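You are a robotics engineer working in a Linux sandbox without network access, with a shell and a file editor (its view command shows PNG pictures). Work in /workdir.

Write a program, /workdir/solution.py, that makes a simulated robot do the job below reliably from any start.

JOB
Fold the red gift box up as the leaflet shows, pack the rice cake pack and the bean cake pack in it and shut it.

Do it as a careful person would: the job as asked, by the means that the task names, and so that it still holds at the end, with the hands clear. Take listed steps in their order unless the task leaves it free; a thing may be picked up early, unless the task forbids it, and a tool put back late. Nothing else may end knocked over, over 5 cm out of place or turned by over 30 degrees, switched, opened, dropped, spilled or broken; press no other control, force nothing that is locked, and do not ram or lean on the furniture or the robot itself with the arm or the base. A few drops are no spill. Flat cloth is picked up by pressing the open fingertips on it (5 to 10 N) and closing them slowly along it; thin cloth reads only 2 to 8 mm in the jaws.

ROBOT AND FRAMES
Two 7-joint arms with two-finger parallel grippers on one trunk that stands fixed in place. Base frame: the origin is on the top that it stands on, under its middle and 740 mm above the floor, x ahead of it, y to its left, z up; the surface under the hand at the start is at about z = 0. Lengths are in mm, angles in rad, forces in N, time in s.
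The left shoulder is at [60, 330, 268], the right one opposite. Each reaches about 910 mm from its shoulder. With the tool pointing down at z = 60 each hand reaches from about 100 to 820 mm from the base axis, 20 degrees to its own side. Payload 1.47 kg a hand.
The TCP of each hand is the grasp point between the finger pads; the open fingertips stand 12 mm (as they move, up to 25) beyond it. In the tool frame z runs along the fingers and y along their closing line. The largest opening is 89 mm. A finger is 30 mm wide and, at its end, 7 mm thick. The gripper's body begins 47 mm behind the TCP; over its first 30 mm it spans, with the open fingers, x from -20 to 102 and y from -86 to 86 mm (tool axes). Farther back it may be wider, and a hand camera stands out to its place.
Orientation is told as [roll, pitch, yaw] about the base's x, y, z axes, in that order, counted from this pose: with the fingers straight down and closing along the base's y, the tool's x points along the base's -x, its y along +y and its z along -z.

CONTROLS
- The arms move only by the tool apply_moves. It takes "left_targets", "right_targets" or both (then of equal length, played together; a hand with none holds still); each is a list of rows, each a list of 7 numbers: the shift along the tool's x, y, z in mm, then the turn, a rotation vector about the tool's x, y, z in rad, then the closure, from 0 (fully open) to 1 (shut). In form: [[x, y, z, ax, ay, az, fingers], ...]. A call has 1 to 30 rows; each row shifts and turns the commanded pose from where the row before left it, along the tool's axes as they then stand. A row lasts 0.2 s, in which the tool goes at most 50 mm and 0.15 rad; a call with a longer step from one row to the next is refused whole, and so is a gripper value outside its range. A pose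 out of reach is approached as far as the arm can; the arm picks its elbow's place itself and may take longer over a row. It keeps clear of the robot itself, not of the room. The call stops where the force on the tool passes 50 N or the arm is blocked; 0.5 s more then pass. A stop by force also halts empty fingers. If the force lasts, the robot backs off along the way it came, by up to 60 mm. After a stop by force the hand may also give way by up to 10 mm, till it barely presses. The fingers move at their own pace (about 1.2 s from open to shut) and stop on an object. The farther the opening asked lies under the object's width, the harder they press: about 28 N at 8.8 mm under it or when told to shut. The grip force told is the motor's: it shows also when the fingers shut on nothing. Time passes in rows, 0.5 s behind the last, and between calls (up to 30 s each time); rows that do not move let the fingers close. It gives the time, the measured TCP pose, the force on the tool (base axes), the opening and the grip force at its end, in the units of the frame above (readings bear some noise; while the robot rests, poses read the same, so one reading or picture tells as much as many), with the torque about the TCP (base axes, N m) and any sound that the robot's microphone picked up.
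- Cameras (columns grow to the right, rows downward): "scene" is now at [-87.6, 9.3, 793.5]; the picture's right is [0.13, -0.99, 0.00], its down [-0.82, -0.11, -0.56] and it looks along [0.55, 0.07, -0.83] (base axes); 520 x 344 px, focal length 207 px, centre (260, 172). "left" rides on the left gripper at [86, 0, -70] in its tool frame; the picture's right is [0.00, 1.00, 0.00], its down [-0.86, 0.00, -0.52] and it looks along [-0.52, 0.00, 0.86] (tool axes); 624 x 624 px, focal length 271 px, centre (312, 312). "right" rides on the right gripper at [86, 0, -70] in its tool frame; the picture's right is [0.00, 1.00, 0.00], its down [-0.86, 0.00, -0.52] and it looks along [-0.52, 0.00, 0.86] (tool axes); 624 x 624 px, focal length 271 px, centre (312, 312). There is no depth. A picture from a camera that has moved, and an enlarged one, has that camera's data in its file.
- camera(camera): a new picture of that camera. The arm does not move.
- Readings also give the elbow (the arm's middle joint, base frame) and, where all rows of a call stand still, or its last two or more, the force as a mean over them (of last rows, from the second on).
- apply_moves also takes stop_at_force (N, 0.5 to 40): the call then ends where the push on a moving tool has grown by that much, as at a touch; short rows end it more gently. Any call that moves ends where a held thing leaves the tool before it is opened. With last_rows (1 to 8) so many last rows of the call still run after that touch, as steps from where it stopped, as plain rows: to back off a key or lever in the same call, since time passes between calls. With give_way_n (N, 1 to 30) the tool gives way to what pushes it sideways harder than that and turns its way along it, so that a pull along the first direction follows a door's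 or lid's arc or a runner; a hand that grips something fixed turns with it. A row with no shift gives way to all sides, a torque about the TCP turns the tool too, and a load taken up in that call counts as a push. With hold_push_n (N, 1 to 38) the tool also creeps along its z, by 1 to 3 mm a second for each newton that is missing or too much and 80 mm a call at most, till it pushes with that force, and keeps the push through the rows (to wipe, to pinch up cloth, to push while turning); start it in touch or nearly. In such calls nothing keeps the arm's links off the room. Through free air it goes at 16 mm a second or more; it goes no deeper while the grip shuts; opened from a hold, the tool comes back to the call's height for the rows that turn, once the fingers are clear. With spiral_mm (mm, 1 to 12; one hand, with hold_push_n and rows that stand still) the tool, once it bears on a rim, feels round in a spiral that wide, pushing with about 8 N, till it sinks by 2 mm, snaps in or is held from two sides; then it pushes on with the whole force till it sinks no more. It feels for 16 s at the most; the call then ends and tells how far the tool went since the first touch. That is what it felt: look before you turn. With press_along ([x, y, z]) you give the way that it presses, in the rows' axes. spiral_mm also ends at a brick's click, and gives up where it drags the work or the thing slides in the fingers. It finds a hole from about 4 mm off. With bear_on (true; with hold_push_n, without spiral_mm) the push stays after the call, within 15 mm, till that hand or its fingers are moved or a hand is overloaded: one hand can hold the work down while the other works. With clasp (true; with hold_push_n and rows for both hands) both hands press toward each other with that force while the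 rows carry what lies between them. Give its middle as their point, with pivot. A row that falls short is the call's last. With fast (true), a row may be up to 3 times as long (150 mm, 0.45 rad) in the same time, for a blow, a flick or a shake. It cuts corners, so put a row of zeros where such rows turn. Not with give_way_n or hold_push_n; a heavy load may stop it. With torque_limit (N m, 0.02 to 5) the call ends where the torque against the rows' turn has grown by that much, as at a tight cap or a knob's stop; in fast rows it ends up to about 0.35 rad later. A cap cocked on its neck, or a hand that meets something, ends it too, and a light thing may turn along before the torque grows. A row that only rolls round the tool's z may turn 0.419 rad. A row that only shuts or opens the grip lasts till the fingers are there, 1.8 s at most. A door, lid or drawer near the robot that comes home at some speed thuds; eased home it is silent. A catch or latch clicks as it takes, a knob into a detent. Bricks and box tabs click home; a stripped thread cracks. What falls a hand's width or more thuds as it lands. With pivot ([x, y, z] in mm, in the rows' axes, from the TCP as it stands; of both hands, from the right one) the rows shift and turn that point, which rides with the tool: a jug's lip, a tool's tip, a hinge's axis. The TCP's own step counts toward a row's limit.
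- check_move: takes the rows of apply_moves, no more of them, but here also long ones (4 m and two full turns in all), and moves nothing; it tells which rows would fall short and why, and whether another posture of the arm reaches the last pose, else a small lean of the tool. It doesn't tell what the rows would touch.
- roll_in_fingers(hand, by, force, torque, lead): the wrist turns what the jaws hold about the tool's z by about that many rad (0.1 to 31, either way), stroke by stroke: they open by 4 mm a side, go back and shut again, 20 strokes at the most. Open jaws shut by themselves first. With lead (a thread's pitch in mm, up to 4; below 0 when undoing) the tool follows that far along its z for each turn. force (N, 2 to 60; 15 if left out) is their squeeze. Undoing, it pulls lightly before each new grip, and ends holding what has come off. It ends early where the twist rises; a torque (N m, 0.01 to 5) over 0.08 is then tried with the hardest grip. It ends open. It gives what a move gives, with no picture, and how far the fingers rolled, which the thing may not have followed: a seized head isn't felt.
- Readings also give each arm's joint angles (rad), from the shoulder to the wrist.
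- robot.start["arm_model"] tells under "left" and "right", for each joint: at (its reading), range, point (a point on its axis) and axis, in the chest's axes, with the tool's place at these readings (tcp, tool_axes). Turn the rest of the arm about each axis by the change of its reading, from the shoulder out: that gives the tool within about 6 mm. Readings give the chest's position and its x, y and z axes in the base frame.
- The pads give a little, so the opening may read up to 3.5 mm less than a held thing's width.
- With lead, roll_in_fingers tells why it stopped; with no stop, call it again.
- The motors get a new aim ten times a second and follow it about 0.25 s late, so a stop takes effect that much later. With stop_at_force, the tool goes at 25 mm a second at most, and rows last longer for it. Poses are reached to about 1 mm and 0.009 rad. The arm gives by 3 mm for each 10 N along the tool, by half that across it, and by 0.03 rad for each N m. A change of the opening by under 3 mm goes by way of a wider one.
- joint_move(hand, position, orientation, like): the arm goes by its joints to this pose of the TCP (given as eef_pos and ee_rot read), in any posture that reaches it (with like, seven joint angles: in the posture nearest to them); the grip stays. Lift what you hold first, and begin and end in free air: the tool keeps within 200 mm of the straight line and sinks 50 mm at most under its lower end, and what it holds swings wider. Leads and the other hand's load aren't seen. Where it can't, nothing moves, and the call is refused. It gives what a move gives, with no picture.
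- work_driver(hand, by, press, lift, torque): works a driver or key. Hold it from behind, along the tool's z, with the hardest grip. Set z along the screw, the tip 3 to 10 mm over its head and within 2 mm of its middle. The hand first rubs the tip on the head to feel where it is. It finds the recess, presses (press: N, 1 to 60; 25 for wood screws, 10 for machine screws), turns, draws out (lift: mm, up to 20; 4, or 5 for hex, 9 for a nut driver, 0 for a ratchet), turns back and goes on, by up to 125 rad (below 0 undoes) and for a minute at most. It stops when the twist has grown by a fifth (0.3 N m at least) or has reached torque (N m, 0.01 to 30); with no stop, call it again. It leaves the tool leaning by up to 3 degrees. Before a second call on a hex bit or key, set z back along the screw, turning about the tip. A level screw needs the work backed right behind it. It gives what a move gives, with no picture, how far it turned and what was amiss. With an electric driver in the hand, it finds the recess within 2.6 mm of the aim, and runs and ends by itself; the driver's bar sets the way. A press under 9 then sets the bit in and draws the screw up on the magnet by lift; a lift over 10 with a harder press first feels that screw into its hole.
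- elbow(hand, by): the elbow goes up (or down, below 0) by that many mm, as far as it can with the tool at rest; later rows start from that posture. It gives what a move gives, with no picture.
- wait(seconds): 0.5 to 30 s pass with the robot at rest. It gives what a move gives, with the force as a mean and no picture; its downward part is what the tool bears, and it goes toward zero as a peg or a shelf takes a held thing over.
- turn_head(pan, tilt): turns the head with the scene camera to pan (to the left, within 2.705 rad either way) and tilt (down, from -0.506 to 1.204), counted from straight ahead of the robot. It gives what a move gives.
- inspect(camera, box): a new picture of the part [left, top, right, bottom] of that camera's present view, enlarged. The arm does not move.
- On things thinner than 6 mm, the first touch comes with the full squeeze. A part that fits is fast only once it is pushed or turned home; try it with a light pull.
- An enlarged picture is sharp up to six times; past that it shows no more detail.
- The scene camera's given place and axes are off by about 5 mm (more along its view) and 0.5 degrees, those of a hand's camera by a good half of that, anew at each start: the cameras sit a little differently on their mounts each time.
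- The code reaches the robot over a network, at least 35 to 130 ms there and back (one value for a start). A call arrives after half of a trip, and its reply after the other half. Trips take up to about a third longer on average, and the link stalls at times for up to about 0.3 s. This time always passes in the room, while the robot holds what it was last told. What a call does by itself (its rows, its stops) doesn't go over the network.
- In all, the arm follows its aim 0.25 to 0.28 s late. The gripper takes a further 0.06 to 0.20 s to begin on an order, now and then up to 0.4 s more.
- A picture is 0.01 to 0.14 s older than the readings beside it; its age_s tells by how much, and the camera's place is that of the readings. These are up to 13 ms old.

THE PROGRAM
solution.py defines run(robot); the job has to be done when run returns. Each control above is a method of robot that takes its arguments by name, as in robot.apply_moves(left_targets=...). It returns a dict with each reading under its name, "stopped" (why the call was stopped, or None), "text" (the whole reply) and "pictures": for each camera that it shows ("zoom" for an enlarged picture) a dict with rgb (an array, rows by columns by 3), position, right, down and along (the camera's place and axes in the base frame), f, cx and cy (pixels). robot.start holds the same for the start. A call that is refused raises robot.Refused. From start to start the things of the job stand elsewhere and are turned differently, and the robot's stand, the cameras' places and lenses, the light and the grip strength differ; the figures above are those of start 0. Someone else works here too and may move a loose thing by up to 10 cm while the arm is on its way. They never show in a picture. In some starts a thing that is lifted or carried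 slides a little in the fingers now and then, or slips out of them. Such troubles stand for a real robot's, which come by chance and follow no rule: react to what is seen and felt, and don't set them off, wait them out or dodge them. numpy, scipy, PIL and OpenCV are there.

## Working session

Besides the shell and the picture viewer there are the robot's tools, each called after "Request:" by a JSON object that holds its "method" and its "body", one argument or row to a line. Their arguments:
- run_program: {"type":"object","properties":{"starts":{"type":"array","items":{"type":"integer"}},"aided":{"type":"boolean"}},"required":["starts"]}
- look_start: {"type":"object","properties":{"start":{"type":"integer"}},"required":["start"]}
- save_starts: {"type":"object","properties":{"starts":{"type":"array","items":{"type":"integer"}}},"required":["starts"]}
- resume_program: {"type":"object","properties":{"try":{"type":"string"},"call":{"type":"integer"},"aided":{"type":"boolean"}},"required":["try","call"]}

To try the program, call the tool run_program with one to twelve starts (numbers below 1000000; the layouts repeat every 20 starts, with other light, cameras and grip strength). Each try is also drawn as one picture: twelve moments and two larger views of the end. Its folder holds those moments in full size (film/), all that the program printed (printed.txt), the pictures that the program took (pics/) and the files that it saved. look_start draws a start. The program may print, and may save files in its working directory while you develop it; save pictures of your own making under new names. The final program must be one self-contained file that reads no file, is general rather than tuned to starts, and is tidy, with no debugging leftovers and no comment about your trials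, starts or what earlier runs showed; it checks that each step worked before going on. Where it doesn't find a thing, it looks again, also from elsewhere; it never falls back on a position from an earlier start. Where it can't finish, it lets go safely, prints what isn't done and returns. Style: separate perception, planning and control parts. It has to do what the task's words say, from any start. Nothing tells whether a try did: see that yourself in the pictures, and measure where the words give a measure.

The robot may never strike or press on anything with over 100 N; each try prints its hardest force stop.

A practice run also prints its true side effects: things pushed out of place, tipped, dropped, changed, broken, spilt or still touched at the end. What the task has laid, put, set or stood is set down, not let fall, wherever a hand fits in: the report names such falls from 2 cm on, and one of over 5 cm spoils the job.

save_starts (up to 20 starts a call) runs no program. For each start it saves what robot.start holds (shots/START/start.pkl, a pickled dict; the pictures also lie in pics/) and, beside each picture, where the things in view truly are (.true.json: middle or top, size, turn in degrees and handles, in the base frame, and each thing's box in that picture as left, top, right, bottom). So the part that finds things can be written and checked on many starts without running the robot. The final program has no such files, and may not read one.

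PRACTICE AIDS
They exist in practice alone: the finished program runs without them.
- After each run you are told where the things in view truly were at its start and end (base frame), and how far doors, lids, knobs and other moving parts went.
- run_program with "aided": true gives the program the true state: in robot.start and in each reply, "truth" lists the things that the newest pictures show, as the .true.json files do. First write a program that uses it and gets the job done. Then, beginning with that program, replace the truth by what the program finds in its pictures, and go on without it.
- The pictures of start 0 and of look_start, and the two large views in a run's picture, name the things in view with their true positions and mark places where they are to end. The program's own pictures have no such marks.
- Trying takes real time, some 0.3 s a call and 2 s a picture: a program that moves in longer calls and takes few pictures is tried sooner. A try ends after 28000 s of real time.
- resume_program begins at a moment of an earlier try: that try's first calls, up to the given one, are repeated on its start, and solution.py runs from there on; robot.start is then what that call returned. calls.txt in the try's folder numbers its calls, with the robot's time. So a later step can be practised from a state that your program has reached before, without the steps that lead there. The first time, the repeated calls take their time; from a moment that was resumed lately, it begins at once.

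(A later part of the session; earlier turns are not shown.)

Request:
{"method": "run_program", "body": {
  "starts": [54,59,60,62,63,64,65,67,69,70,77,78],
  "aided": true
}}

```text
start 54: the program ran to its end; ended at 866 s after 685 calls; force stops 0; side effects: none; picture: runs/062_start54/film.png
truly, at the start (base frame, mm): red gift box middle [429.0, -56.0, 2.0], turned 53.0 degrees; rice cake pack middle [738.0, -263.0, 17.0], turned -141.0 degrees; red gift box inside top [427.0, -55.0, 3.0], turned 53.0 degrees; bean cake pack middle [801.0, -340.0, 17.0], turned -141.0 degrees; red gift box right side middle [500.0, 37.0, 2.0], turned to -0.0 degrees (shut 90.0, open 0.0); red gift box right back ear middle [428.0, 92.0, 2.0], turned to 0.0 degrees (shut 90.0, open 0.0); red gift box back wall middle [354.0, 2.0, 2.0], turned to -0.0 degrees (shut 90.0, open 0.0); red gift box right front ear middle [572.0, -18.0, 2.0], turned to -0.0 degrees (shut 90.0, open 0.0); leaflet middle [222.0, -256.0, 133.0], turned 133.0 degrees; red gift box right lid wing middle [343.0, 141.0, 2.0], turned to 0.0 degrees (shut 90.0, open 0.0); red gift box front wall middle [504.0, -113.0, 2.0], turned to -0.0 degrees (shut 90.0, open 0.0); red gift box lid middle [283.0, 57.0, 2.0], turned to -0.0 degrees (shut 90.0, open 0.0); red gift box wall top middle [531.0, -134.0, 2.0], turned to -0.0 degrees (shut 90.0, open 0.0); red gift box left side middle [358.0, -149.0, 2.0], turned to -0.0 degrees (shut 90.0, open 0.0); red gift box left back ear middle [286.0, -94.0, 2.0], turned to 0.0 degrees (shut 90.0, open 0.0); red gift box inner wall middle [557.0, -154.0, 2.0], turned to -0.0 degrees (shut 90.0, open 0.0)
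truly, at the end (base frame, mm): red gift box middle [386.0, -1.0, 2.0], turned 58.0 degrees; leaflet middle [233.0, -246.0, 133.0], turned 131.0 degrees; red gift box left lid wing middle [339.0, -68.0, 40.0], turned to 91.7 degrees (shut 90.0, open 0.0); red gift box right lid wing middle [424.0, 69.0, 40.0], turned to 94.0 degrees (shut 90.0, open 0.0); red gift box left side middle [340.0, -75.0, 32.0], turned to 89.4 degrees (shut 90.0, open 0.0); red gift box right side middle [431.0, 72.0, 32.0], turned to 89.5 degrees (shut 90.0, open 0.0); red gift box wall top middle [438.0, -34.0, 63.0], turned to 86.4 degrees (shut 90.0, open 0.0); red gift box lid middle [380.0, 2.0, 62.0], turned to 92.8 degrees (shut 90.0, open 0.0); red gift box left back ear middle [304.0, -18.0, 32.0], turned to 89.5 degrees (shut 90.0, open 0.0); red gift box lid flap middle [430.0, -29.0, 35.0], turned to 87.1 degrees (shut 90.0, open 0.0); red gift box inner wall middle [434.0, -31.0, 33.0], turned to 92.9 degrees (shut 90.0, open 0.0); red gift box front wall middle [440.0, -35.0, 32.0], turned to 89.5 degrees (shut 90.0, open 0.0); red gift box back wall middle [330.0, 33.0, 32.0], turned to 88.0 degrees (shut 90.0, open 0.0)
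truly, parts that move: red gift box right side turns from 90 (shut) to 0 (open) degrees: -0 at the start, -0 to 138 on the way, 89.5 at the end; red gift box right back ear turns from 90 (shut) to 0 (open) degrees: 0 at the start, -6.4 to 159.5 on the way, 89.5 at the end; red gift box back wall turns from 90 (shut) to 0 (open) degrees: -0 at the start, -0.4 to 88.8 on the way, 88 at the end; red gift box right front ear turns from 90 (shut) to 0 (open) degrees: -0 at the start, -6.4 to 159.1 on the way, 89.6 at the end; red gift box right lid wing turns from 90 (shut) to 0 (open) degrees: 0 at the start, 0 to 164.7 on the way, 94 at the end; red gift box front wall turns from 90 (shut) to 0 (open) degrees: -0 at the start, -0 to 91.1 on the way, 89.5 at the end; red gift box lid turns from 90 (shut) to 0 (open) degrees: -0 at the start, -0.2 to 92.8 on the way, 92.8 at the end; red gift box wall top turns from 90 (shut) to 0 (open) degrees: -0 at the start, -0 to 89.6 on the way, 86.4 at the end
DONE 681 586:a pose is out of reach 610:a pose is out of reach 633:a pose is out of reach

start 59: the program ran to its end; ended at 716 s after 602 calls; force stops 0; side effects: none; picture: runs/062_start59/film.png
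truly, at the start (base frame, mm): red gift box middle [472.0, 248.0, 2.0], turned 92.0 degrees; rice cake pack middle [766.0, 24.0, 17.0], turned 154.0 degrees; red gift box inside top [470.0, 248.0, 3.0], turned 92.0 degrees; bean cake pack middle [722.0, -65.0, 17.0], turned 154.0 degrees; leaflet middle [366.0, -73.0, 133.0], turned -173.0 degrees; red gift box back wall middle [377.0, 245.0, 2.0], turned to -0.0 degrees (shut 90.0, open 0.0); red gift box lid middle [288.0, 242.0, 2.0], turned to -0.0 degrees (shut 90.0, open 0.0); red gift box left side middle [475.0, 130.0, 2.0], turned to -0.0 degrees (shut 90.0, open 0.0); red gift box right back ear middle [378.0, 362.0, 2.0], turned to 0.0 degrees (shut 90.0, open 0.0); red gift box left front ear middle [565.0, 133.0, 2.0], turned to -0.0 degrees (shut 90.0, open 0.0); red gift box left back ear middle [385.0, 128.0, 2.0], turned to 0.0 degrees (shut 90.0, open 0.0); red gift box right side middle [468.0, 365.0, 2.0], turned to -0.0 degrees (shut 90.0, open 0.0); red gift box right lid wing middle [282.0, 346.0, 2.0], turned to 0.0 degrees (shut 90.0, open 0.0); red gift box left lid wing middle [288.0, 138.0, 2.0], turned to 0.0 degrees (shut 90.0, open 0.0); red gift box front wall middle [567.0, 250.0, 2.0], turned to -0.0 degrees (shut 90.0, open 0.0); red gift box lid flap middle [203.0, 240.0, 2.0], turned to -0.0 degrees (shut 90.0, open 0.0)
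truly, at the end (base frame, mm): red gift box middle [417.0, 195.0, 2.0], turned 97.0 degrees; red gift box left lid wing middle [423.0, 115.0, 41.0], turned to 93.4 degrees (shut 90.0, open 0.0); red gift box right lid wing middle [402.0, 275.0, 41.0], turned to 93.7 degrees (shut 90.0, open 0.0); red gift box left side middle [428.0, 109.0, 32.0], turned to 89.3 degrees (shut 90.0, open 0.0); red gift box right side middle [406.0, 281.0, 32.0], turned to 89.7 degrees (shut 90.0, open 0.0); red gift box left front ear middle [484.0, 146.0, 32.0], turned to 89.6 degrees (shut 90.0, open 0.0); leaflet middle [366.0, -73.0, 133.0], turned -173.0 degrees; red gift box wall top middle [477.0, 203.0, 63.0], turned to 87.4 degrees (shut 90.0, open 0.0); red gift box lid middle [409.0, 194.0, 63.0], turned to 91.9 degrees (shut 90.0, open 0.0); red gift box left back ear middle [363.0, 131.0, 32.0], turned to 89.5 degrees (shut 90.0, open 0.0); red gift box lid flap middle [469.0, 202.0, 37.0], turned to 87.9 degrees (shut 90.0, open 0.0); red gift box inner wall middle [473.0, 202.0, 33.0], turned to 92.0 degrees (shut 90.0, open 0.0); red gift box front wall middle [480.0, 203.0, 32.0], turned to 89.5 degrees (shut 90.0, open 0.0); red gift box back wall middle [352.0, 187.0, 32.0], turned to 87.9 degrees (shut 90.0, open 0.0); bamboo board middle [744.0, -21.0, 6.0], turned 154.0 degrees
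truly, parts that move: red gift box back wall turns from 90 (shut) to 0 (open) degrees: -0 at the start, -0.9 to 89.4 on the way, 87.9 at the end; red gift box lid turns from 90 (shut) to 0 (open) degrees: -0 at the start, -0.1 to 92 on the way, 91.9 at the end; red gift box left side turns from 90 (shut) to 0 (open) degrees: -0 at the start, -0 to 136.7 on the way, 89.3 at the end; red gift box right back ear turns from 90 (shut) to 0 (open) degrees: 0 at the start, -4.1 to 160.1 on the way, 89.5 at the end; red gift box left front ear turns from 90 (shut) to 0 (open) degrees: -0 at the start, -4 to 157.1 on the way, 89.6 at the end; red gift box left back ear turns from 90 (shut) to 0 (open) degrees: 0 at the start, -4 to 156.2 on the way, 89.5 at the end; red gift box right side turns from 90 (shut) to 0 (open) degrees: -0 at the start, -0 to 136.7 on the way, 89.7 at the end; red gift box right lid wing turns from 90 (shut) to 0 (open) degrees: 0 at the start, 0 to 164 on the way, 93.7 at the end
DONE 602

start 60: the program ran to its end; ended at 686 s after 567 calls; force stops 0; side effects: none; picture: runs/062_start60/film.png
truly, at the start (base frame, mm): red gift box middle [276.0, 161.0, 2.0], turned 95.0 degrees; rice cake pack middle [721.0, 221.0, 17.0], turned 136.0 degrees; red gift box inside top [275.0, 161.0, 3.0], turned 95.0 degrees; bean cake pack middle [652.0, 149.0, 17.0], turned 136.0 degrees; leaflet middle [275.0, -108.0, 133.0], turned -179.0 degrees; red gift box left front ear middle [376.0, 52.0, 2.0], turned to -0.0 degrees (shut 90.0, open 0.0); red gift box left side middle [286.0, 44.0, 2.0], turned to -0.0 degrees (shut 90.0, open 0.0); red gift box right front ear middle [357.0, 285.0, 2.0], turned to -0.0 degrees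 (shut 90.0, open 0.0); red gift box right side middle [267.0, 278.0, 2.0], turned to -0.0 degrees (shut 90.0, open 0.0); red gift box front wall middle [371.0, 169.0, 2.0], turned to -0.0 degrees (shut 90.0, open 0.0); red gift box wall top middle [405.0, 171.0, 2.0], turned to -0.0 degrees (shut 90.0, open 0.0); red gift box left back ear middle [196.0, 37.0, 2.0], turned to 0.0 degrees (shut 90.0, open 0.0); red gift box inner wall middle [438.0, 174.0, 2.0], turned to -0.0 degrees (shut 90.0, open 0.0); red gift box right back ear middle [177.0, 270.0, 2.0], turned to 0.0 degrees (shut 90.0, open 0.0); red gift box back wall middle [182.0, 153.0, 2.0], turned to -0.0 degrees (shut 90.0, open 0.0); red gift box left lid wing middle [98.0, 42.0, 2.0], turned to 0.0 degrees (shut 90.0, open 0.0)
truly, at the end (base frame, mm): red gift box middle [439.0, 181.0, 2.0], turned 91.0 degrees; red gift box left lid wing middle [436.0, 100.0, 40.0], turned to 92.7 degrees (shut 90.0, open 0.0); red gift box right lid wing middle [434.0, 262.0, 40.0], turned to 93.1 degrees (shut 90.0, open 0.0); red gift box left side middle [441.0, 94.0, 32.0], turned to 89.4 degrees (shut 90.0, open 0.0); red gift box right side middle [438.0, 268.0, 32.0], turned to 89.7 degrees (shut 90.0, open 0.0); red gift box left front ear middle [501.0, 125.0, 32.0], turned to 89.6 degrees (shut 90.0, open 0.0); red gift box wall top middle [500.0, 182.0, 63.0], turned to 87.8 degrees (shut 90.0, open 0.0); red gift box lid middle [432.0, 181.0, 62.0], turned to 92.6 degrees (shut 90.0, open 0.0); red gift box left back ear middle [379.0, 123.0, 32.0], turned to 89.5 degrees (shut 90.0, open 0.0); red gift box lid flap middle [492.0, 182.0, 35.0], turned to 87.2 degrees (shut 90.0, open 0.0); red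 gift box inner wall middle [497.0, 182.0, 33.0], turned to 91.5 degrees (shut 90.0, open 0.0); red gift box front wall middle [504.0, 182.0, 32.0], turned to 89.5 degrees (shut 90.0, open 0.0); red gift box back wall middle [374.0, 180.0, 32.0], turned to 88.0 degrees (shut 90.0, open 0.0); leaflet middle [275.0, -108.0, 133.0], turned -179.0 degrees; bamboo board middle [687.0, 185.0, 6.0], turned 136.0 degrees; racket charging dock middle [840.0, -230.0, 301.0], turned -90.0 degrees
truly, parts that move: red gift box left front ear turns from 90 (shut) to 0 (open) degrees: -0 at the start, -4.2 to 156 on the way, 89.6 at the end; red gift box left side turns from 90 (shut) to 0 (open) degrees: -0 at the start, -0 to 136.8 on the way, 89.4 at the end; red gift box right front ear turns from 90 (shut) to 0 (open) degrees: -0 at the start, -3.8 to 158.9 on the way, 89.6 at the end; red gift box right side turns from 90 (shut) to 0 (open) degrees: -0 at the start, -0 to 136.6 on the way, 89.7 at the end; red gift box front wall turns from 90 (shut) to 0 (open) degrees: -0 at the start, -0 to 91 on the way, 89.5 at the end; red gift box wall top turns from 90 (shut) to 0 (open) degrees: -0 at the start, -0 to 89.9 on the way, 87.8 at the end; red gift box left back ear turns from 90 (shut) to 0 (open) degrees: 0 at the start, -4.2 to 155.9 on the way, 89.5 at the end; red gift box inner wall turns from 90 (shut) to 0 (open) degrees: -0 at the start, -0 to 118.6 on the way, 91.5 at the end
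DONE 567

start 62: the program ran to its end; ended at 717 s after 588 calls; force stops 0; side effects: none; picture: runs/062_start62/film.png
truly, at the start (base frame, mm): red gift box middle [395.0, 160.0, 2.0], turned 75.0 degrees; rice cake pack middle [736.0, 85.0, 17.0], turned -31.0 degrees; red gift box inside top [394.0, 160.0, 3.0], turned 75.0 degrees; bean cake pack middle [788.0, 171.0, 17.0], turned -31.0 degrees; leaflet middle [344.0, -107.0, 133.0], turned -179.0 degrees; red gift box left front ear middle [452.0, 23.0, 2.0], turned to -0.0 degrees (shut 90.0, open 0.0); red gift box left side middle [365.0, 46.0, 2.0], turned to -0.0 degrees (shut 90.0, open 0.0); red gift box wall top middle [519.0, 126.0, 2.0], turned to -0.0 degrees (shut 90.0, open 0.0); red gift box front wall middle [487.0, 135.0, 2.0], turned to -0.0 degrees (shut 90.0, open 0.0); red gift box right side middle [426.0, 273.0, 2.0], turned to -0.0 degrees (shut 90.0, open 0.0); red gift box inner wall middle [552.0, 117.0, 2.0], turned to -0.0 degrees (shut 90.0, open 0.0); red gift box right back ear middle [339.0, 296.0, 2.0], turned to 0.0 degrees (shut 90.0, open 0.0); red gift box left back ear middle [278.0, 70.0, 2.0], turned to 0.0 degrees (shut 90.0, open 0.0); red gift box back wall middle [304.0, 184.0, 2.0], turned to -0.0 degrees (shut 90.0, open 0.0); red gift box right front ear middle [513.0, 249.0, 2.0], turned to -0.0 degrees (shut 90.0, open 0.0); red gift box right lid wing middle [242.0, 309.0, 2.0], turned to 0.0 degrees (shut 90.0, open 0.0)
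truly, at the end (base frame, mm): red gift box middle [437.0, 181.0, 2.0], turned 91.0 degrees; red gift box left lid wing middle [434.0, 100.0, 39.0], turned to 93.2 degrees (shut 90.0, open 0.0); red gift box right lid wing middle [430.0, 261.0, 39.0], turned to 93.4 degrees (shut 90.0, open 0.0); red gift box left side middle [439.0, 94.0, 32.0], turned to 89.6 degrees (shut 90.0, open 0.0); red gift box right side middle [435.0, 267.0, 32.0], turned to 89.6 degrees (shut 90.0, open 0.0); red gift box left front ear middle [499.0, 125.0, 32.0], turned to 89.6 degrees (shut 90.0, open 0.0); red gift box wall top middle [498.0, 182.0, 63.0], turned to 88.0 degrees (shut 90.0, open 0.0); red gift box lid middle [430.0, 180.0, 61.0], turned to 93.7 degrees (shut 90.0, open 0.0); red gift box left back ear middle [377.0, 122.0, 32.0], turned to 89.5 degrees (shut 90.0, open 0.0); leaflet middle [344.0, -107.0, 133.0], turned -179.0 degrees; red gift box lid flap middle [490.0, 182.0, 33.0], turned to 86.1 degrees (shut 90.0, open 0.0); red gift box inner wall middle [494.0, 182.0, 33.0], turned to 91.3 degrees (shut 90.0, open 0.0); red gift box front wall middle [501.0, 182.0, 32.0], turned to 89.5 degrees (shut 90.0, open 0.0); red gift box back wall middle [372.0, 179.0, 32.0], turned to 88.0 degrees (shut 90.0, open 0.0); bamboo board middle [762.0, 128.0, 6.0], turned -31.0 degrees
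truly, parts that move: red gift box left front ear turns from 90 (shut) to 0 (open) degrees: -0 at the start, -3.4 to 156.9 on the way, 89.6 at the end; red gift box left side turns from 90 (shut) to 0 (open) degrees: -0 at the start, -0 to 136.3 on the way, 89.6 at the end; red gift box wall top turns from 90 (shut) to 0 (open) degrees: -0 at the start, -0 to 89.9 on the way, 88 at the end; red gift box front wall turns from 90 (shut) to 0 (open) degrees: -0 at the start, -0 to 91.1 on the way, 89.5 at the end; red gift box right side turns from 90 (shut) to 0 (open) degrees: -0 at the start, -0 to 137.6 on the way, 89.6 at the end; red gift box inner wall turns from 90 (shut) to 0 (open) degrees: -0 at the start, -0 to 119.4 on the way, 91.3 at the end; red gift box right back ear turns from 90 (shut) to 0 (open) degrees: 0 at the start, -5.6 to 160.7 on the way, 89.5 at the end; red gift box left back ear turns from 90 (shut) to 0 (open) degrees: 0 at the start, -3.4 to 156.1 on the way, 89.5 at the end
DONE 588 453:the rice cake pack has left its place 505:ng left the tool; the commanded pose is now the measured one

start 63: the program ran to its end; ended at 701 s after 569 calls; force stops 0; side effects: none; picture: runs/062_start63/film.png
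truly, at the start (base frame, mm): red gift box middle [313.0, 171.0, 2.0], turned 100.0 degrees; rice cake pack middle [748.0, 109.0, 17.0], turned 42.0 degrees; red gift box inside top [311.0, 171.0, 3.0], turned 100.0 degrees; bean cake pack middle [680.0, 183.0, 17.0], turned 42.0 degrees; leaflet middle [285.0, -114.0, 133.0], turned 178.0 degrees; red gift box right front ear middle [381.0, 302.0, 2.0], turned to -0.0 degrees (shut 90.0, open 0.0); red gift box left front ear middle [422.0, 72.0, 2.0], turned to -0.0 degrees (shut 90.0, open 0.0); red gift box left side middle [334.0, 56.0, 2.0], turned to -0.0 degrees (shut 90.0, open 0.0); red gift box right side middle [293.0, 286.0, 2.0], turned to -0.0 degrees (shut 90.0, open 0.0); red gift box wall top middle [440.0, 194.0, 2.0], turned to -0.0 degrees (shut 90.0, open 0.0); red gift box front wall middle [406.0, 188.0, 2.0], turned to -0.0 degrees (shut 90.0, open 0.0); red gift box inner wall middle [473.0, 199.0, 2.0], turned to -0.0 degrees (shut 90.0, open 0.0); red gift box left back ear middle [245.0, 40.0, 2.0], turned to 0.0 degrees (shut 90.0, open 0.0); red gift box right back ear middle [204.0, 270.0, 2.0], turned to 0.0 degrees (shut 90.0, open 0.0); racket charging dock middle [840.0, -230.0, 301.0], turned -90.0 degrees; bamboo board middle [714.0, 146.0, 6.0], turned 42.0 degrees
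truly, at the end (base frame, mm): red gift box middle [449.0, 166.0, 2.0], turned 87.0 degrees; red gift box right lid wing middle [448.0, 247.0, 40.0], turned to 93.6 degrees (shut 90.0, open 0.0); red gift box left lid wing middle [440.0, 85.0, 40.0], turned to 92.5 degrees (shut 90.0, open 0.0); red gift box right side middle [453.0, 253.0, 32.0], turned to 89.5 degrees (shut 90.0, open 0.0); red gift box left side middle [444.0, 79.0, 32.0], turned to 89.4 degrees (shut 90.0, open 0.0); red gift box left front ear middle [507.0, 106.0, 32.0], turned to 89.6 degrees (shut 90.0, open 0.0); red gift box wall top middle [510.0, 163.0, 63.0], turned to 88.1 degrees (shut 90.0, open 0.0); red gift box lid middle [442.0, 166.0, 62.0], turned to 92.7 degrees (shut 90.0, open 0.0); red gift box left back ear middle [385.0, 112.0, 32.0], turned to 89.5 degrees (shut 90.0, open 0.0); red gift box lid flap middle [501.0, 164.0, 35.0], turned to 87.2 degrees (shut 90.0, open 0.0); red gift box inner wall middle [506.0, 163.0, 33.0], turned to 91.2 degrees (shut 90.0, open 0.0); red gift box front wall middle [513.0, 163.0, 32.0], turned to 89.5 degrees (shut 90.0, open 0.0); red gift box back wall middle [383.0, 169.0, 32.0], turned to 88.0 degrees (shut 90.0, open 0.0); leaflet middle [285.0, -114.0, 133.0], turned 178.0 degrees; bamboo board middle [714.0, 146.0, 6.0], turned 42.0 degrees; racket charging dock middle [840.0, -230.0, 301.0], turned -90.0 degrees
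truly, parts that move: red gift box right front ear turns from 90 (shut) to 0 (open) degrees: -0 at the start, -6.7 to 159.3 on the way, 89.6 at the end; red gift box left front ear turns from 90 (shut) to 0 (open) degrees: -0 at the start, -2.6 to 157 on the way, 89.6 at the end; red gift box left side turns from 90 (shut) to 0 (open) degrees: -0 at the start, -0 to 135.8 on the way, 89.4 at the end; red gift box right side turns from 90 (shut) to 0 (open) degrees: -0 at the start, -0 to 138.1 on the way, 89.5 at the end; red gift box wall top turns from 90 (shut) to 0 (open) degrees: -0 at the start, -0 to 90.1 on the way, 88.1 at the end; red gift box front wall turns from 90 (shut) to 0 (open) degrees: -0 at the start, -0 to 90.8 on the way, 89.5 at the end; red gift box inner wall turns from 90 (shut) to 0 (open) degrees: -0 at the start, -0 to 116.7 on the way, 91.2 at the end; red gift box left back ear turns from 90 (shut) to 0 (open) degrees: 0 at the start, -2.6 to 155.6 on the way, 89.5 at the end
DONE 569 481:the bean cake pack has left its place

start 64: the program ran to its end; ended at 718 s after 561 calls; force stops 0; side effects: none; picture: runs/062_start64/film.png
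truly, at the start (base frame, mm): red gift box middle [272.0, 161.0, 2.0], turned 75.0 degrees; rice cake pack middle [676.0, 144.0, 17.0], turned 170.0 degrees; red gift box inside top [270.0, 162.0, 3.0], turned 75.0 degrees; bean cake pack middle [658.0, 45.0, 17.0], turned 170.0 degrees; leaflet middle [312.0, -109.0, 133.0], turned 175.0 degrees; red gift box left front ear middle [329.0, 25.0, 2.0], turned to -0.0 degrees (shut 90.0, open 0.0); red gift box inner wall middle [428.0, 119.0, 2.0], turned to -0.0 degrees (shut 90.0, open 0.0); red gift box wall top middle [396.0, 128.0, 2.0], turned to -0.0 degrees (shut 90.0, open 0.0); red gift box front wall middle [363.0, 137.0, 2.0], turned to -0.0 degrees (shut 90.0, open 0.0); red gift box right front ear middle [389.0, 251.0, 2.0], turned to -0.0 degrees (shut 90.0, open 0.0); red gift box right side middle [302.0, 275.0, 2.0], turned to -0.0 degrees (shut 90.0, open 0.0); red gift box left side middle [241.0, 48.0, 2.0], turned to -0.0 degrees (shut 90.0, open 0.0); bamboo board middle [667.0, 95.0, 6.0], turned 170.0 degrees; red gift box right back ear middle [215.0, 298.0, 2.0], turned to 0.0 degrees (shut 90.0, open 0.0); red gift box back wall middle [180.0, 186.0, 2.0], turned to -0.0 degrees (shut 90.0, open 0.0); red gift box left back ear middle [154.0, 72.0, 2.0], turned to 0.0 degrees (shut 90.0, open 0.0)
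truly, at the end (base frame, mm): red gift box middle [476.0, 168.0, 2.0], turned 85.0 degrees; red gift box left lid wing middle [465.0, 87.0, 40.0], turned to 92.2 degrees (shut 90.0, open 0.0); red gift box right lid wing middle [478.0, 248.0, 40.0], turned to 93.8 degrees (shut 90.0, open 0.0); red gift box left side middle [469.0, 81.0, 32.0], turned to 89.3 degrees (shut 90.0, open 0.0); red gift box right side middle [483.0, 254.0, 32.0], turned to 89.5 degrees (shut 90.0, open 0.0); red gift box left front ear middle [532.0, 105.0, 32.0], turned to 89.6 degrees (shut 90.0, open 0.0); red gift box wall top middle [537.0, 163.0, 63.0], turned to 87.5 degrees (shut 90.0, open 0.0); red gift box lid middle [469.0, 168.0, 62.0], turned to 92.3 degrees (shut 90.0, open 0.0); red gift box left back ear middle [410.0, 116.0, 32.0], turned to 89.5 degrees (shut 90.0, open 0.0); red gift box lid flap middle [528.0, 163.0, 36.0], turned to 87.5 degrees (shut 90.0, open 0.0); red gift box inner wall middle [533.0, 163.0, 33.0], turned to 91.8 degrees (shut 90.0, open 0.0); red gift box front wall middle [540.0, 162.0, 32.0], turned to 89.5 degrees (shut 90.0, open 0.0); leaflet middle [312.0, -109.0, 133.0], turned 175.0 degrees; red gift box back wall middle [411.0, 173.0, 32.0], turned to 87.9 degrees (shut 90.0, open 0.0); bamboo board middle [667.0, 95.0, 6.0], turned 170.0 degrees
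truly, parts that move: red gift box left front ear turns from 90 (shut) to 0 (open) degrees: -0 at the start, -3.6 to 155.3 on the way, 89.6 at the end; red gift box inner wall turns from 90 (shut) to 0 (open) degrees: -0 at the start, -0 to 118.8 on the way, 91.8 at the end; red gift box wall top turns from 90 (shut) to 0 (open) degrees: -0 at the start, -0 to 89.8 on the way, 87.5 at the end; red gift box front wall turns from 90 (shut) to 0 (open) degrees: -0 at the start, -0 to 91 on the way, 89.5 at the end; red gift box right front ear turns from 90 (shut) to 0 (open) degrees: -0 at the start, -4.1 to 160.1 on the way, 89.6 at the end; red gift box right side turns from 90 (shut) to 0 (open) degrees: -0 at the start, -0 to 136.6 on the way, 89.5 at the end; red gift box left side turns from 90 (shut) to 0 (open) degrees: -0 at the start, -0 to 136.4 on the way, 89.3 at the end; red gift box right back ear turns from 90 (shut) to 0 (open) degrees: 0 at the start, -4.1 to 159.9 on the way, 89.5 at the end
DONE 560

start 65: the program ran to its end; ended at 710 s after 555 calls; force stops 0; side effects: none; picture: runs/062_start65/film.png
truly, at the start (base frame, mm): red gift box middle [302.0, 169.0, 2.0], turned 107.0 degrees; rice cake pack middle [665.0, 109.0, 17.0], turned -27.0 degrees; red gift box inside top [300.0, 169.0, 3.0], turned 107.0 degrees; bean cake pack middle [710.0, 199.0, 17.0], turned -27.0 degrees; leaflet middle [309.0, -106.0, 133.0], turned -165.0 degrees; red gift box right front ear middle [353.0, 308.0, 2.0], turned to -0.0 degrees (shut 90.0, open 0.0); red gift box left side middle [336.0, 57.0, 2.0], turned to -0.0 degrees (shut 90.0, open 0.0); red gift box left front ear middle [423.0, 84.0, 2.0], turned to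 -0.0 degrees (shut 90.0, open 0.0); red gift box left back ear middle [250.0, 31.0, 2.0], turned to 0.0 degrees (shut 90.0, open 0.0); red gift box right side middle [267.0, 281.0, 2.0], turned to -0.0 degrees (shut 90.0, open 0.0); red gift box inner wall middle [457.0, 217.0, 2.0], turned to -0.0 degrees (shut 90.0, open 0.0); red gift box wall top middle [425.0, 208.0, 2.0], turned to -0.0 degrees (shut 90.0, open 0.0); red gift box front wall middle [392.0, 197.0, 2.0], turned to -0.0 degrees (shut 90.0, open 0.0); red gift box left lid wing middle [154.0, 15.0, 2.0], turned to 0.0 degrees (shut 90.0, open 0.0); red gift box back wall middle [211.0, 141.0, 2.0], turned to -0.0 degrees (shut 90.0, open 0.0); red gift box right back ear middle [181.0, 254.0, 2.0], turned to 0.0 degrees (shut 90.0, open 0.0)
truly, at the end (base frame, mm): red gift box middle [409.0, 163.0, 2.0], turned 90.0 degrees; red gift box right lid wing middle [404.0, 243.0, 41.0], turned to 94.6 degrees (shut 90.0, open 0.0); red gift box left lid wing middle [404.0, 82.0, 40.0], turned to 94.0 degrees (shut 90.0, open 0.0); red gift box right side middle [409.0, 250.0, 32.0], turned to 89.7 degrees (shut 90.0, open 0.0); red gift box left side middle [408.0, 76.0, 32.0], turned to 89.3 degrees (shut 90.0, open 0.0); red gift box left front ear middle [469.0, 105.0, 32.0], turned to 89.6 degrees (shut 90.0, open 0.0); red gift box wall top middle [470.0, 163.0, 63.0], turned to 87.5 degrees (shut 90.0, open 0.0); red gift box lid middle [401.0, 163.0, 62.0], turned to 92.2 degrees (shut 90.0, open 0.0); leaflet middle [309.0, -106.0, 133.0], turned -165.0 degrees; red gift box left back ear middle [348.0, 106.0, 32.0], turned to 89.5 degrees (shut 90.0, open 0.0); red gift box lid flap middle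 [461.0, 163.0, 36.0], turned to 87.7 degrees (shut 90.0, open 0.0); red gift box inner wall middle [466.0, 163.0, 33.0], turned to 91.8 degrees (shut 90.0, open 0.0); red gift box front wall middle [473.0, 163.0, 32.0], turned to 89.5 degrees (shut 90.0, open 0.0); red gift box back wall middle [343.0, 163.0, 32.0], turned to 87.9 degrees (shut 90.0, open 0.0); bamboo board middle [688.0, 154.0, 6.0], turned -27.0 degrees
truly, parts that move: red gift box right front ear turns from 90 (shut) to 0 (open) degrees: -0 at the start, -5.1 to 159.5 on the way, 89.6 at the end; red gift box left side turns from 90 (shut) to 0 (open) degrees: -0 at the start, -0 to 136 on the way, 89.3 at the end; red gift box left front ear turns from 90 (shut) to 0 (open) degrees: -0 at the start, -2.9 to 154.4 on the way, 89.6 at the end; red gift box left back ear turns from 90 (shut) to 0 (open) degrees: 0 at the start, -2.8 to 159.1 on the way, 89.5 at the end; red gift box right side turns from 90 (shut) to 0 (open) degrees: -0 at the start, -0 to 137.3 on the way, 89.7 at the end; red gift box inner wall turns from 90 (shut) to 0 (open) degrees: -0 at the start, -0 to 120.5 on the way, 91.8 at the end; red gift box wall top turns from 90 (shut) to 0 (open) degrees: -0 at the start, -0 to 90.1 on the way, 87.5 at the end; red gift box front wall turns from 90 (shut) to 0 (open) degrees: -0 at the start, -0 to 91 on the way, 89.5 at the end
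DONE 555

start 67: the program ran to its end; ended at 674 s after 547 calls; force stops 0; side effects: none; picture: runs/062_start67/film.png
truly, at the start (base frame, mm): red gift box middle [320.0, 163.0, 2.0], turned 93.0 degrees; rice cake pack middle [624.0, 51.0, 17.0], turned -79.0 degrees; red gift box inside top [319.0, 163.0, 3.0], turned 93.0 degrees; bean cake pack middle [722.0, 69.0, 17.0], turned -79.0 degrees; leaflet middle [310.0, -87.0, 133.0], turned -178.0 degrees; red gift box left side middle [326.0, 46.0, 2.0], turned to -0.0 degrees (shut 90.0, open 0.0); red gift box left back ear middle [236.0, 42.0, 2.0], turned to 0.0 degrees (shut 90.0, open 0.0); red gift box left front ear middle [416.0, 51.0, 2.0], turned to -0.0 degrees (shut 90.0, open 0.0); red gift box left lid wing middle [138.0, 51.0, 2.0], turned to 0.0 degrees (shut 90.0, open 0.0); red gift box back wall middle [226.0, 159.0, 2.0], turned to -0.0 degrees (shut 90.0, open 0.0); red gift box right front ear middle [405.0, 284.0, 2.0], turned to -0.0 degrees (shut 90.0, open 0.0); red gift box right side middle [315.0, 280.0, 2.0], turned to -0.0 degrees (shut 90.0, open 0.0); red gift box front wall middle [415.0, 168.0, 2.0], turned to -0.0 degrees (shut 90.0, open 0.0); red gift box wall top middle [449.0, 169.0, 2.0], turned to -0.0 degrees (shut 90.0, open 0.0); red gift box inner wall middle [482.0, 171.0, 2.0], turned to -0.0 degrees (shut 90.0, open 0.0); red gift box lid middle [136.0, 155.0, 2.0], turned to -0.0 degrees (shut 90.0, open 0.0)
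truly, at the end (base frame, mm): red gift box middle [443.0, 188.0, 2.0], turned 92.0 degrees; red gift box left lid wing middle [442.0, 107.0, 40.0], turned to 93.5 degrees (shut 90.0, open 0.0); red gift box right lid wing middle [436.0, 268.0, 40.0], turned to 94.5 degrees (shut 90.0, open 0.0); red gift box left side middle [446.0, 101.0, 32.0], turned to 89.4 degrees (shut 90.0, open 0.0); red gift box right side middle [440.0, 275.0, 32.0], turned to 89.6 degrees (shut 90.0, open 0.0); red gift box left front ear middle [506.0, 133.0, 32.0], turned to 89.6 degrees (shut 90.0, open 0.0); red gift box wall top middle [504.0, 190.0, 63.0], turned to 87.9 degrees (shut 90.0, open 0.0); red gift box lid middle [436.0, 188.0, 62.0], turned to 92.5 degrees (shut 90.0, open 0.0); red gift box left back ear middle [384.0, 129.0, 32.0], turned to 89.5 degrees (shut 90.0, open 0.0); red gift box lid flap middle [496.0, 190.0, 36.0], turned to 87.3 degrees (shut 90.0, open 0.0); red gift box inner wall middle [500.0, 190.0, 33.0], turned to 91.5 degrees (shut 90.0, open 0.0); red gift box front wall middle [508.0, 190.0, 32.0], turned to 89.5 degrees (shut 90.0, open 0.0); leaflet middle [310.0, -87.0, 133.0], turned -178.0 degrees; red gift box back wall middle [378.0, 186.0, 32.0], turned to 88.0 degrees (shut 90.0, open 0.0); bamboo board middle [673.0, 60.0, 6.0], turned -79.0 degrees; racket charging dock middle [840.0, -230.0, 301.0], turned -90.0 degrees
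truly, parts that move: red gift box left side turns from 90 (shut) to 0 (open) degrees: -0 at the start, -0 to 136.7 on the way, 89.4 at the end; red gift box left back ear turns from 90 (shut) to 0 (open) degrees: 0 at the start, -4 to 157.1 on the way, 89.5 at the end; red gift box left front ear turns from 90 (shut) to 0 (open) degrees: -0 at the start, -4.1 to 156.5 on the way, 89.6 at the end; red gift box left lid wing turns from 90 (shut) to 0 (open) degrees: 0 at the start, 0 to 162.9 on the way, 93.5 at the end; red gift box back wall turns from 90 (shut) to 0 (open) degrees: -0 at the start, -1 to 88.8 on the way, 88 at the end; red gift box right front ear turns from 90 (shut) to 0 (open) degrees: -0 at the start, -6.1 to 159.5 on the way, 89.6 at the end; red gift box right side turns from 90 (shut) to 0 (open) degrees: -0 at the start, -0 to 137.5 on the way, 89.6 at the end; red gift box front wall turns from 90 (shut) to 0 (open) degrees: -0 at the start, -0 to 91.1 on the way, 89.5 at the end
DONE 547

start 69: the program ran to its end; ended at 681 s after 551 calls; force stops 0; side effects: none; picture: runs/062_start69/film.png
truly, at the start (base frame, mm): red gift box middle [316.0, 162.0, 2.0], turned 96.0 degrees; rice cake pack middle [705.0, 223.0, 17.0], turned 180.0 degrees; red gift box inside top [314.0, 162.0, 3.0], turned 96.0 degrees; bean cake pack middle [705.0, 123.0, 17.0], turned 180.0 degrees; leaflet middle [313.0, -99.0, 133.0], turned -175.0 degrees; red gift box left front ear middle [418.0, 55.0, 2.0], turned to -0.0 degrees (shut 90.0, open 0.0); red gift box left side middle [329.0, 45.0, 2.0], turned to -0.0 degrees (shut 90.0, open 0.0); red gift box right front ear middle [393.0, 288.0, 2.0], turned to -0.0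 degrees (shut 90.0, open 0.0); red gift box wall top middle [444.0, 176.0, 2.0], turned to -0.0 degrees (shut 90.0, open 0.0); red gift box front wall middle [410.0, 172.0, 2.0], turned to -0.0 degrees (shut 90.0, open 0.0); red gift box inner wall middle [477.0, 180.0, 2.0], turned to -0.0 degrees (shut 90.0, open 0.0); red gift box left back ear middle [239.0, 36.0, 2.0], turned to 0.0 degrees (shut 90.0, open 0.0); red gift box right side middle [303.0, 278.0, 2.0], turned to -0.0 degrees (shut 90.0, open 0.0); racket charging dock middle [840.0, -230.0, 301.0], turned -90.0 degrees; red gift box back wall middle [222.0, 152.0, 2.0], turned to -0.0 degrees (shut 90.0, open 0.0)
truly, at the end (base frame, mm): red gift box middle [420.0, 186.0, 2.0], turned 95.0 degrees; red gift box right lid wing middle [409.0, 266.0, 40.0], turned to 93.3 degrees (shut 90.0, open 0.0); red gift box left lid wing middle [422.0, 105.0, 40.0], turned to 92.3 degrees (shut 90.0, open 0.0); red gift box right side middle [412.0, 273.0, 32.0], turned to 89.6 degrees (shut 90.0, open 0.0); red gift box left side middle [427.0, 100.0, 32.0], turned to 89.4 degrees (shut 90.0, open 0.0); red gift box left front ear middle [486.0, 134.0, 32.0], turned to 89.6 degrees (shut 90.0, open 0.0); red gift box wall top middle [481.0, 191.0, 63.0], turned to 88.7 degrees (shut 90.0, open 0.0); red gift box lid middle [413.0, 186.0, 62.0], turned to 92.8 degrees (shut 90.0, open 0.0); red gift box left back ear middle [364.0, 124.0, 32.0], turned to 89.5 degrees (shut 90.0, open 0.0); red gift box lid flap middle [472.0, 191.0, 35.0], turned to 87.0 degrees (shut 90.0, open 0.0); red gift box inner wall middle [477.0, 191.0, 33.0], turned to 90.7 degrees (shut 90.0, open 0.0); red gift box front wall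 middle [484.0, 192.0, 32.0], turned to 89.5 degrees (shut 90.0, open 0.0); leaflet middle [313.0, -99.0, 133.0], turned -175.0 degrees; red gift box back wall middle [355.0, 181.0, 32.0], turned to 88.0 degrees (shut 90.0, open 0.0); bamboo board middle [705.0, 173.0, 6.0], turned 180.0 degrees
truly, parts that move: red gift box left front ear turns from 90 (shut) to 0 (open) degrees: -0 at the start, -4.5 to 155.7 on the way, 89.6 at the end; red gift box left side turns from 90 (shut) to 0 (open) degrees: -0 at the start, -0 to 137 on the way, 89.4 at the end; red gift box right front ear turns from 90 (shut) to 0 (open) degrees: -0 at the start, -8 to 159.7 on the way, 89.6 at the end; red gift box wall top turns from 90 (shut) to 0 (open) degrees: -0 at the start, -0 to 90.5 on the way, 88.7 at the end; red gift box front wall turns from 90 (shut) to 0 (open) degrees: -0 at the start, -0 to 90.8 on the way, 89.5 at the end; red gift box inner wall turns from 90 (shut) to 0 (open) degrees: -0 at the start, -0 to 114.7 on the way, 90.7 at the end; red gift box left back ear turns from 90 (shut) to 0 (open) degrees: 0 at the start, -4.5 to 158.3 on the way, 89.5 at the end; red gift box right side turns from 90 (shut) to 0 (open) degrees: -0 at the start, -0 to 138.8 on the way, 89.6 at the end
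DONE 551

start 70: the program ran to its end; ended at 675 s after 559 calls; force stops 0; side effects: none; picture: runs/062_start70/film.png
truly, at the start (base frame, mm): red gift box middle [384.0, 172.0, 2.0], turned 79.0 degrees; rice cake pack middle [783.0, 119.0, 17.0], turned 1.0 degrees; red gift box inside top [383.0, 173.0, 3.0], turned 79.0 degrees; bean cake pack middle [781.0, 219.0, 17.0], turned 1.0 degrees; leaflet middle [360.0, -83.0, 133.0], turned -180.0 degrees; red gift box left front ear middle [451.0, 41.0, 2.0], turned to -0.0 degrees (shut 90.0, open 0.0); red gift box right side middle [406.0, 287.0, 2.0], turned to -0.0 degrees (shut 90.0, open 0.0); red gift box right front ear middle [494.0, 271.0, 2.0], turned to -0.0 degrees (shut 90.0, open 0.0); red gift box left side middle [362.0, 57.0, 2.0], turned to -0.0 degrees (shut 90.0, open 0.0); red gift box right back ear middle [317.0, 304.0, 2.0], turned to 0.0 degrees (shut 90.0, open 0.0); red gift box front wall middle [477.0, 155.0, 2.0], turned to -0.0 degrees (shut 90.0, open 0.0); red gift box wall top middle [511.0, 149.0, 2.0], turned to -0.0 degrees (shut 90.0, open 0.0); red gift box inner wall middle [543.0, 142.0, 2.0], turned to -0.0 degrees (shut 90.0, open 0.0); red gift box left back ear middle [274.0, 74.0, 2.0], turned to 0.0 degrees (shut 90.0, open 0.0); red gift box right lid wing middle [219.0, 309.0, 2.0], turned to 0.0 degrees (shut 90.0, open 0.0); red gift box back wall middle [291.0, 190.0, 2.0], turned to -0.0 degrees (shut 90.0, open 0.0)
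truly, at the end (base frame, mm): red gift box middle [435.0, 187.0, 2.0], turned 94.0 degrees; red gift box left lid wing middle [435.0, 106.0, 39.0], turned to 93.0 degrees (shut 90.0, open 0.0); red gift box right lid wing middle [425.0, 268.0, 39.0], turned to 92.9 degrees (shut 90.0, open 0.0); red gift box left side middle [440.0, 101.0, 32.0], turned to 89.5 degrees (shut 90.0, open 0.0); red gift box right side middle [429.0, 274.0, 32.0], turned to 89.5 degrees (shut 90.0, open 0.0); red gift box left front ear middle [499.0, 134.0, 32.0], turned to 89.6 degrees (shut 90.0, open 0.0); red gift box wall top middle [495.0, 191.0, 63.0], turned to 87.9 degrees (shut 90.0, open 0.0); leaflet middle [360.0, -84.0, 133.0], turned -180.0 degrees; red gift box lid middle [427.0, 187.0, 61.0], turned to 93.2 degrees (shut 90.0, open 0.0); red gift box left back ear middle [377.0, 126.0, 32.0], turned to 89.5 degrees (shut 90.0, open 0.0); red gift box lid flap middle [487.0, 191.0, 34.0], turned to 86.7 degrees (shut 90.0, open 0.0); red gift box inner wall middle [492.0, 191.0, 33.0], turned to 91.4 degrees (shut 90.0, open 0.0); red gift box front wall middle [499.0, 192.0, 32.0], turned to 89.5 degrees (shut 90.0, open 0.0); red gift box back wall middle [370.0, 183.0, 32.0], turned to 88.0 degrees (shut 90.0, open 0.0); bamboo board middle [782.0, 169.0, 6.0], turned 1.0 degrees
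truly, parts that move: red gift box left front ear turns from 90 (shut) to 0 (open) degrees: -0 at the start, -4.3 to 158.2 on the way, 89.6 at the end; red gift box right side turns from 90 (shut) to 0 (open) degrees: -0 at the start, -0 to 137.4 on the way, 89.5 at the end; red gift box right front ear turns from 90 (shut) to 0 (open) degrees: -0 at the start, -5.3 to 161.7 on the way, 89.6 at the end; red gift box left side turns from 90 (shut) to 0 (open) degrees: -0 at the start, -0 to 136.9 on the way, 89.5 at the end; red gift box right back ear turns from 90 (shut) to 0 (open) degrees: 0 at the start, -5.3 to 159.3 on the way, 89.5 at the end; red gift box front wall turns from 90 (shut) to 0 (open) degrees: -0 at the start, -0 to 90.9 on the way, 89.5 at the end; red gift box wall top turns from 90 (shut) to 0 (open) degrees: -0 at the start, -0 to 90.1 on the way, 87.9 at the end; red gift box inner wall turns from 90 (shut) to 0 (open) degrees: -0 at the start, -0 to 122 on the way, 91.4 at the end
DONE 559

start 77: the program ran to its end; ended at 673 s after 563 calls; force stops 0; side effects: none; picture: runs/062_start77/film.png
truly, at the start (base frame, mm): red gift box middle [277.0, 158.0, 2.0], turned 85.0 degrees; rice cake pack middle [741.0, 249.0, 17.0], turned 128.0 degrees; red gift box inside top [276.0, 158.0, 3.0], turned 85.0 degrees; bean cake pack middle [662.0, 187.0, 17.0], turned 128.0 degrees; red gift box right front ear middle [377.0, 267.0, 2.0], turned to -0.0 degrees (shut 90.0, open 0.0); leaflet middle [280.0, -108.0, 133.0], turned 173.0 degrees; red gift box left front ear middle [358.0, 34.0, 2.0], turned to -0.0 degrees (shut 90.0, open 0.0); red gift box inner wall middle [439.0, 145.0, 2.0], turned to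 -0.0 degrees (shut 90.0, open 0.0); red gift box right side middle [287.0, 275.0, 2.0], turned to -0.0 degrees (shut 90.0, open 0.0); red gift box wall top middle [406.0, 147.0, 2.0], turned to -0.0 degrees (shut 90.0, open 0.0); red gift box front wall middle [372.0, 150.0, 2.0], turned to -0.0 degrees (shut 90.0, open 0.0); red gift box left side middle [268.0, 41.0, 2.0], turned to -0.0 degrees (shut 90.0, open 0.0); red gift box right back ear middle [197.0, 282.0, 2.0], turned to 0.0 degrees (shut 90.0, open 0.0); racket charging dock middle [840.0, -230.0, 301.0], turned -90.0 degrees; bamboo board middle [702.0, 218.0, 6.0], turned 128.0 degrees; red gift box back wall middle [183.0, 165.0, 2.0], turned to -0.0 degrees (shut 90.0, open 0.0)
truly, at the end (base frame, mm): red gift box middle [452.0, 149.0, 2.0], turned 84.0 degrees; red gift box left lid wing middle [438.0, 69.0, 40.0], turned to 93.7 degrees (shut 90.0, open 0.0); red gift box right lid wing middle [456.0, 229.0, 40.0], turned to 94.0 degrees (shut 90.0, open 0.0); red gift box left side middle [442.0, 63.0, 32.0], turned to 89.4 degrees (shut 90.0, open 0.0); red gift box right side middle [461.0, 235.0, 32.0], turned to 89.7 degrees (shut 90.0, open 0.0); red gift box left front ear middle [506.0, 85.0, 32.0], turned to 89.6 degrees (shut 90.0, open 0.0); red gift box wall top middle [512.0, 142.0, 63.0], turned to 87.8 degrees (shut 90.0, open 0.0); red gift box lid middle [445.0, 150.0, 62.0], turned to 92.7 degrees (shut 90.0, open 0.0); red gift box left back ear middle [385.0, 99.0, 32.0], turned to 89.5 degrees (shut 90.0, open 0.0); red gift box lid flap middle [504.0, 143.0, 35.0], turned to 87.2 degrees (shut 90.0, open 0.0); red gift box inner wall middle [508.0, 143.0, 33.0], turned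 to 91.6 degrees (shut 90.0, open 0.0); red gift box front wall middle [516.0, 142.0, 32.0], turned to 89.5 degrees (shut 90.0, open 0.0); leaflet middle [280.0, -108.0, 133.0], turned 173.0 degrees; red gift box back wall middle [387.0, 156.0, 32.0], turned to 88.0 degrees (shut 90.0, open 0.0); bamboo board middle [702.0, 218.0, 6.0], turned 128.0 degrees; racket charging dock middle [840.0, -230.0, 301.0], turned -90.0 degrees
truly, parts that move: red gift box right front ear turns from 90 (shut) to 0 (open) degrees: -0 at the start, -5.1 to 159 on the way, 89.6 at the end; red gift box left front ear turns from 90 (shut) to 0 (open) degrees: -0 at the start, -4.4 to 155.5 on the way, 89.6 at the end; red gift box inner wall turns from 90 (shut) to 0 (open) degrees: -0 at the start, -0 to 121.6 on the way, 91.6 at the end; red gift box right side turns from 90 (shut) to 0 (open) degrees: -0 at the start, -0 to 137.3 on the way, 89.7 at the end; red gift box wall top turns from 90 (shut) to 0 (open) degrees: -0 at the start, -0 to 89.9 on the way, 87.8 at the end; red gift box front wall turns from 90 (shut) to 0 (open) degrees: -0 at the start, -0 to 91.1 on the way, 89.5 at the end; red gift box left side turns from 90 (shut) to 0 (open) degrees: -0 at the start, -0 to 136.9 on the way, 89.4 at the end; red gift box right back ear turns from 90 (shut) to 0 (open) degrees: 0 at the start, -5.1 to 159.9 on the way, 89.5 at the end
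DONE 563

start 78: the program ran to its end; ended at 697 s after 544 calls; force stops 0; side effects: none; picture: runs/062_start78/film.png
truly, at the start (base frame, mm): red gift box middle [299.0, 174.0, 2.0], turned 87.0 degrees; rice cake pack middle [720.0, 129.0, 17.0], turned 138.0 degrees; red gift box inside top [297.0, 174.0, 3.0], turned 87.0 degrees; bean cake pack middle [653.0, 54.0, 17.0], turned 138.0 degrees; red gift box right front ear middle [394.0, 286.0, 2.0], turned to -0.0 degrees (shut 90.0, open 0.0); red gift box right side middle [304.0, 291.0, 2.0], turned to -0.0 degrees (shut 90.0, open 0.0); red gift box wall top middle [427.0, 167.0, 2.0], turned to -0.0 degrees (shut 90.0, open 0.0); red gift box front wall middle [393.0, 169.0, 2.0], turned to -0.0 degrees (shut 90.0, open 0.0); red gift box inner wall middle [460.0, 166.0, 2.0], turned to -0.0 degrees (shut 90.0, open 0.0); red gift box right back ear middle [214.0, 295.0, 2.0], turned to 0.0 degrees (shut 90.0, open 0.0); leaflet middle [308.0, -96.0, 133.0], turned -178.0 degrees; red gift box left front ear middle [383.0, 52.0, 2.0], turned to -0.0 degrees (shut 90.0, open 0.0); red gift box back wall middle [204.0, 178.0, 2.0], turned to -0.0 degrees (shut 90.0, open 0.0); red gift box left side middle [293.0, 57.0, 2.0], turned to -0.0 degrees (shut 90.0, open 0.0); bamboo board middle [686.0, 91.0, 6.0], turned 138.0 degrees; red gift box right lid wing middle [117.0, 287.0, 2.0], turned to 0.0 degrees (shut 90.0, open 0.0)
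truly, at the end (base frame, mm): red gift box middle [423.0, 189.0, 2.0], turned 95.0 degrees; red gift box left lid wing middle [426.0, 108.0, 40.0], turned to 93.1 degrees (shut 90.0, open 0.0); red gift box right lid wing middle [411.0, 269.0, 40.0], turned to 93.7 degrees (shut 90.0, open 0.0); red gift box left side middle [431.0, 102.0, 32.0], turned to 89.3 degrees (shut 90.0, open 0.0); red gift box right side middle [415.0, 275.0, 32.0], turned to 89.5 degrees (shut 90.0, open 0.0); red gift box left front ear middle [489.0, 137.0, 32.0], turned to 89.6 degrees (shut 90.0, open 0.0); red gift box wall top middle [484.0, 194.0, 63.0], turned to 87.7 degrees (shut 90.0, open 0.0); red gift box lid middle [416.0, 188.0, 62.0], turned to 92.3 degrees (shut 90.0, open 0.0); red gift box left back ear middle [368.0, 126.0, 32.0], turned to 89.5 degrees (shut 90.0, open 0.0); red gift box right back ear middle [357.0, 240.0, 32.0], turned to 89.5 degrees (shut 90.0, open 0.0); red gift box lid flap middle [476.0, 194.0, 36.0], turned to 87.5 degrees (shut 90.0, open 0.0); red gift box inner wall middle [480.0, 194.0, 33.0], turned to 91.6 degrees (shut 90.0, open 0.0); red gift box front wall middle [487.0, 195.0, 32.0], turned to 89.5 degrees (shut 90.0, open 0.0); leaflet middle [308.0, -96.0, 133.0], turned -178.0 degrees; red gift box back wall middle [358.0, 183.0, 32.0], turned to 87.9 degrees (shut 90.0, open 0.0); bamboo board middle [686.0, 91.0, 6.0], turned 138.0 degrees
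truly, parts that move: red gift box right front ear turns from 90 (shut) to 0 (open) degrees: -0 at the start, -6.2 to 159.3 on the way, 89.6 at the end; red gift box right side turns from 90 (shut) to 0 (open) degrees: -0 at the start, -0 to 137.8 on the way, 89.5 at the end; red gift box wall top turns from 90 (shut) to 0 (open) degrees: -0 at the start, -0 to 90.4 on the way, 87.7 at the end; red gift box front wall turns from 90 (shut) to 0 (open) degrees: -0 at the start, -0 to 91.2 on the way, 89.5 at the end; red gift box inner wall turns from 90 (shut) to 0 (open) degrees: -0 at the start, -0 to 122 on the way, 91.6 at the end; red gift box right back ear turns from 90 (shut) to 0 (open) degrees: 0 at the start, -6.1 to 159.8 on the way, 89.5 at the end; red gift box left front ear turns from 90 (shut) to 0 (open) degrees: -0 at the start, -4.7 to 156.8 on the way, 89.6 at the end; red gift box back wall turns from 90 (shut) to 0 (open) degrees: -0 at the start, -1.1 to 90.4 on the way, 87.9 at the end
DONE 544
```

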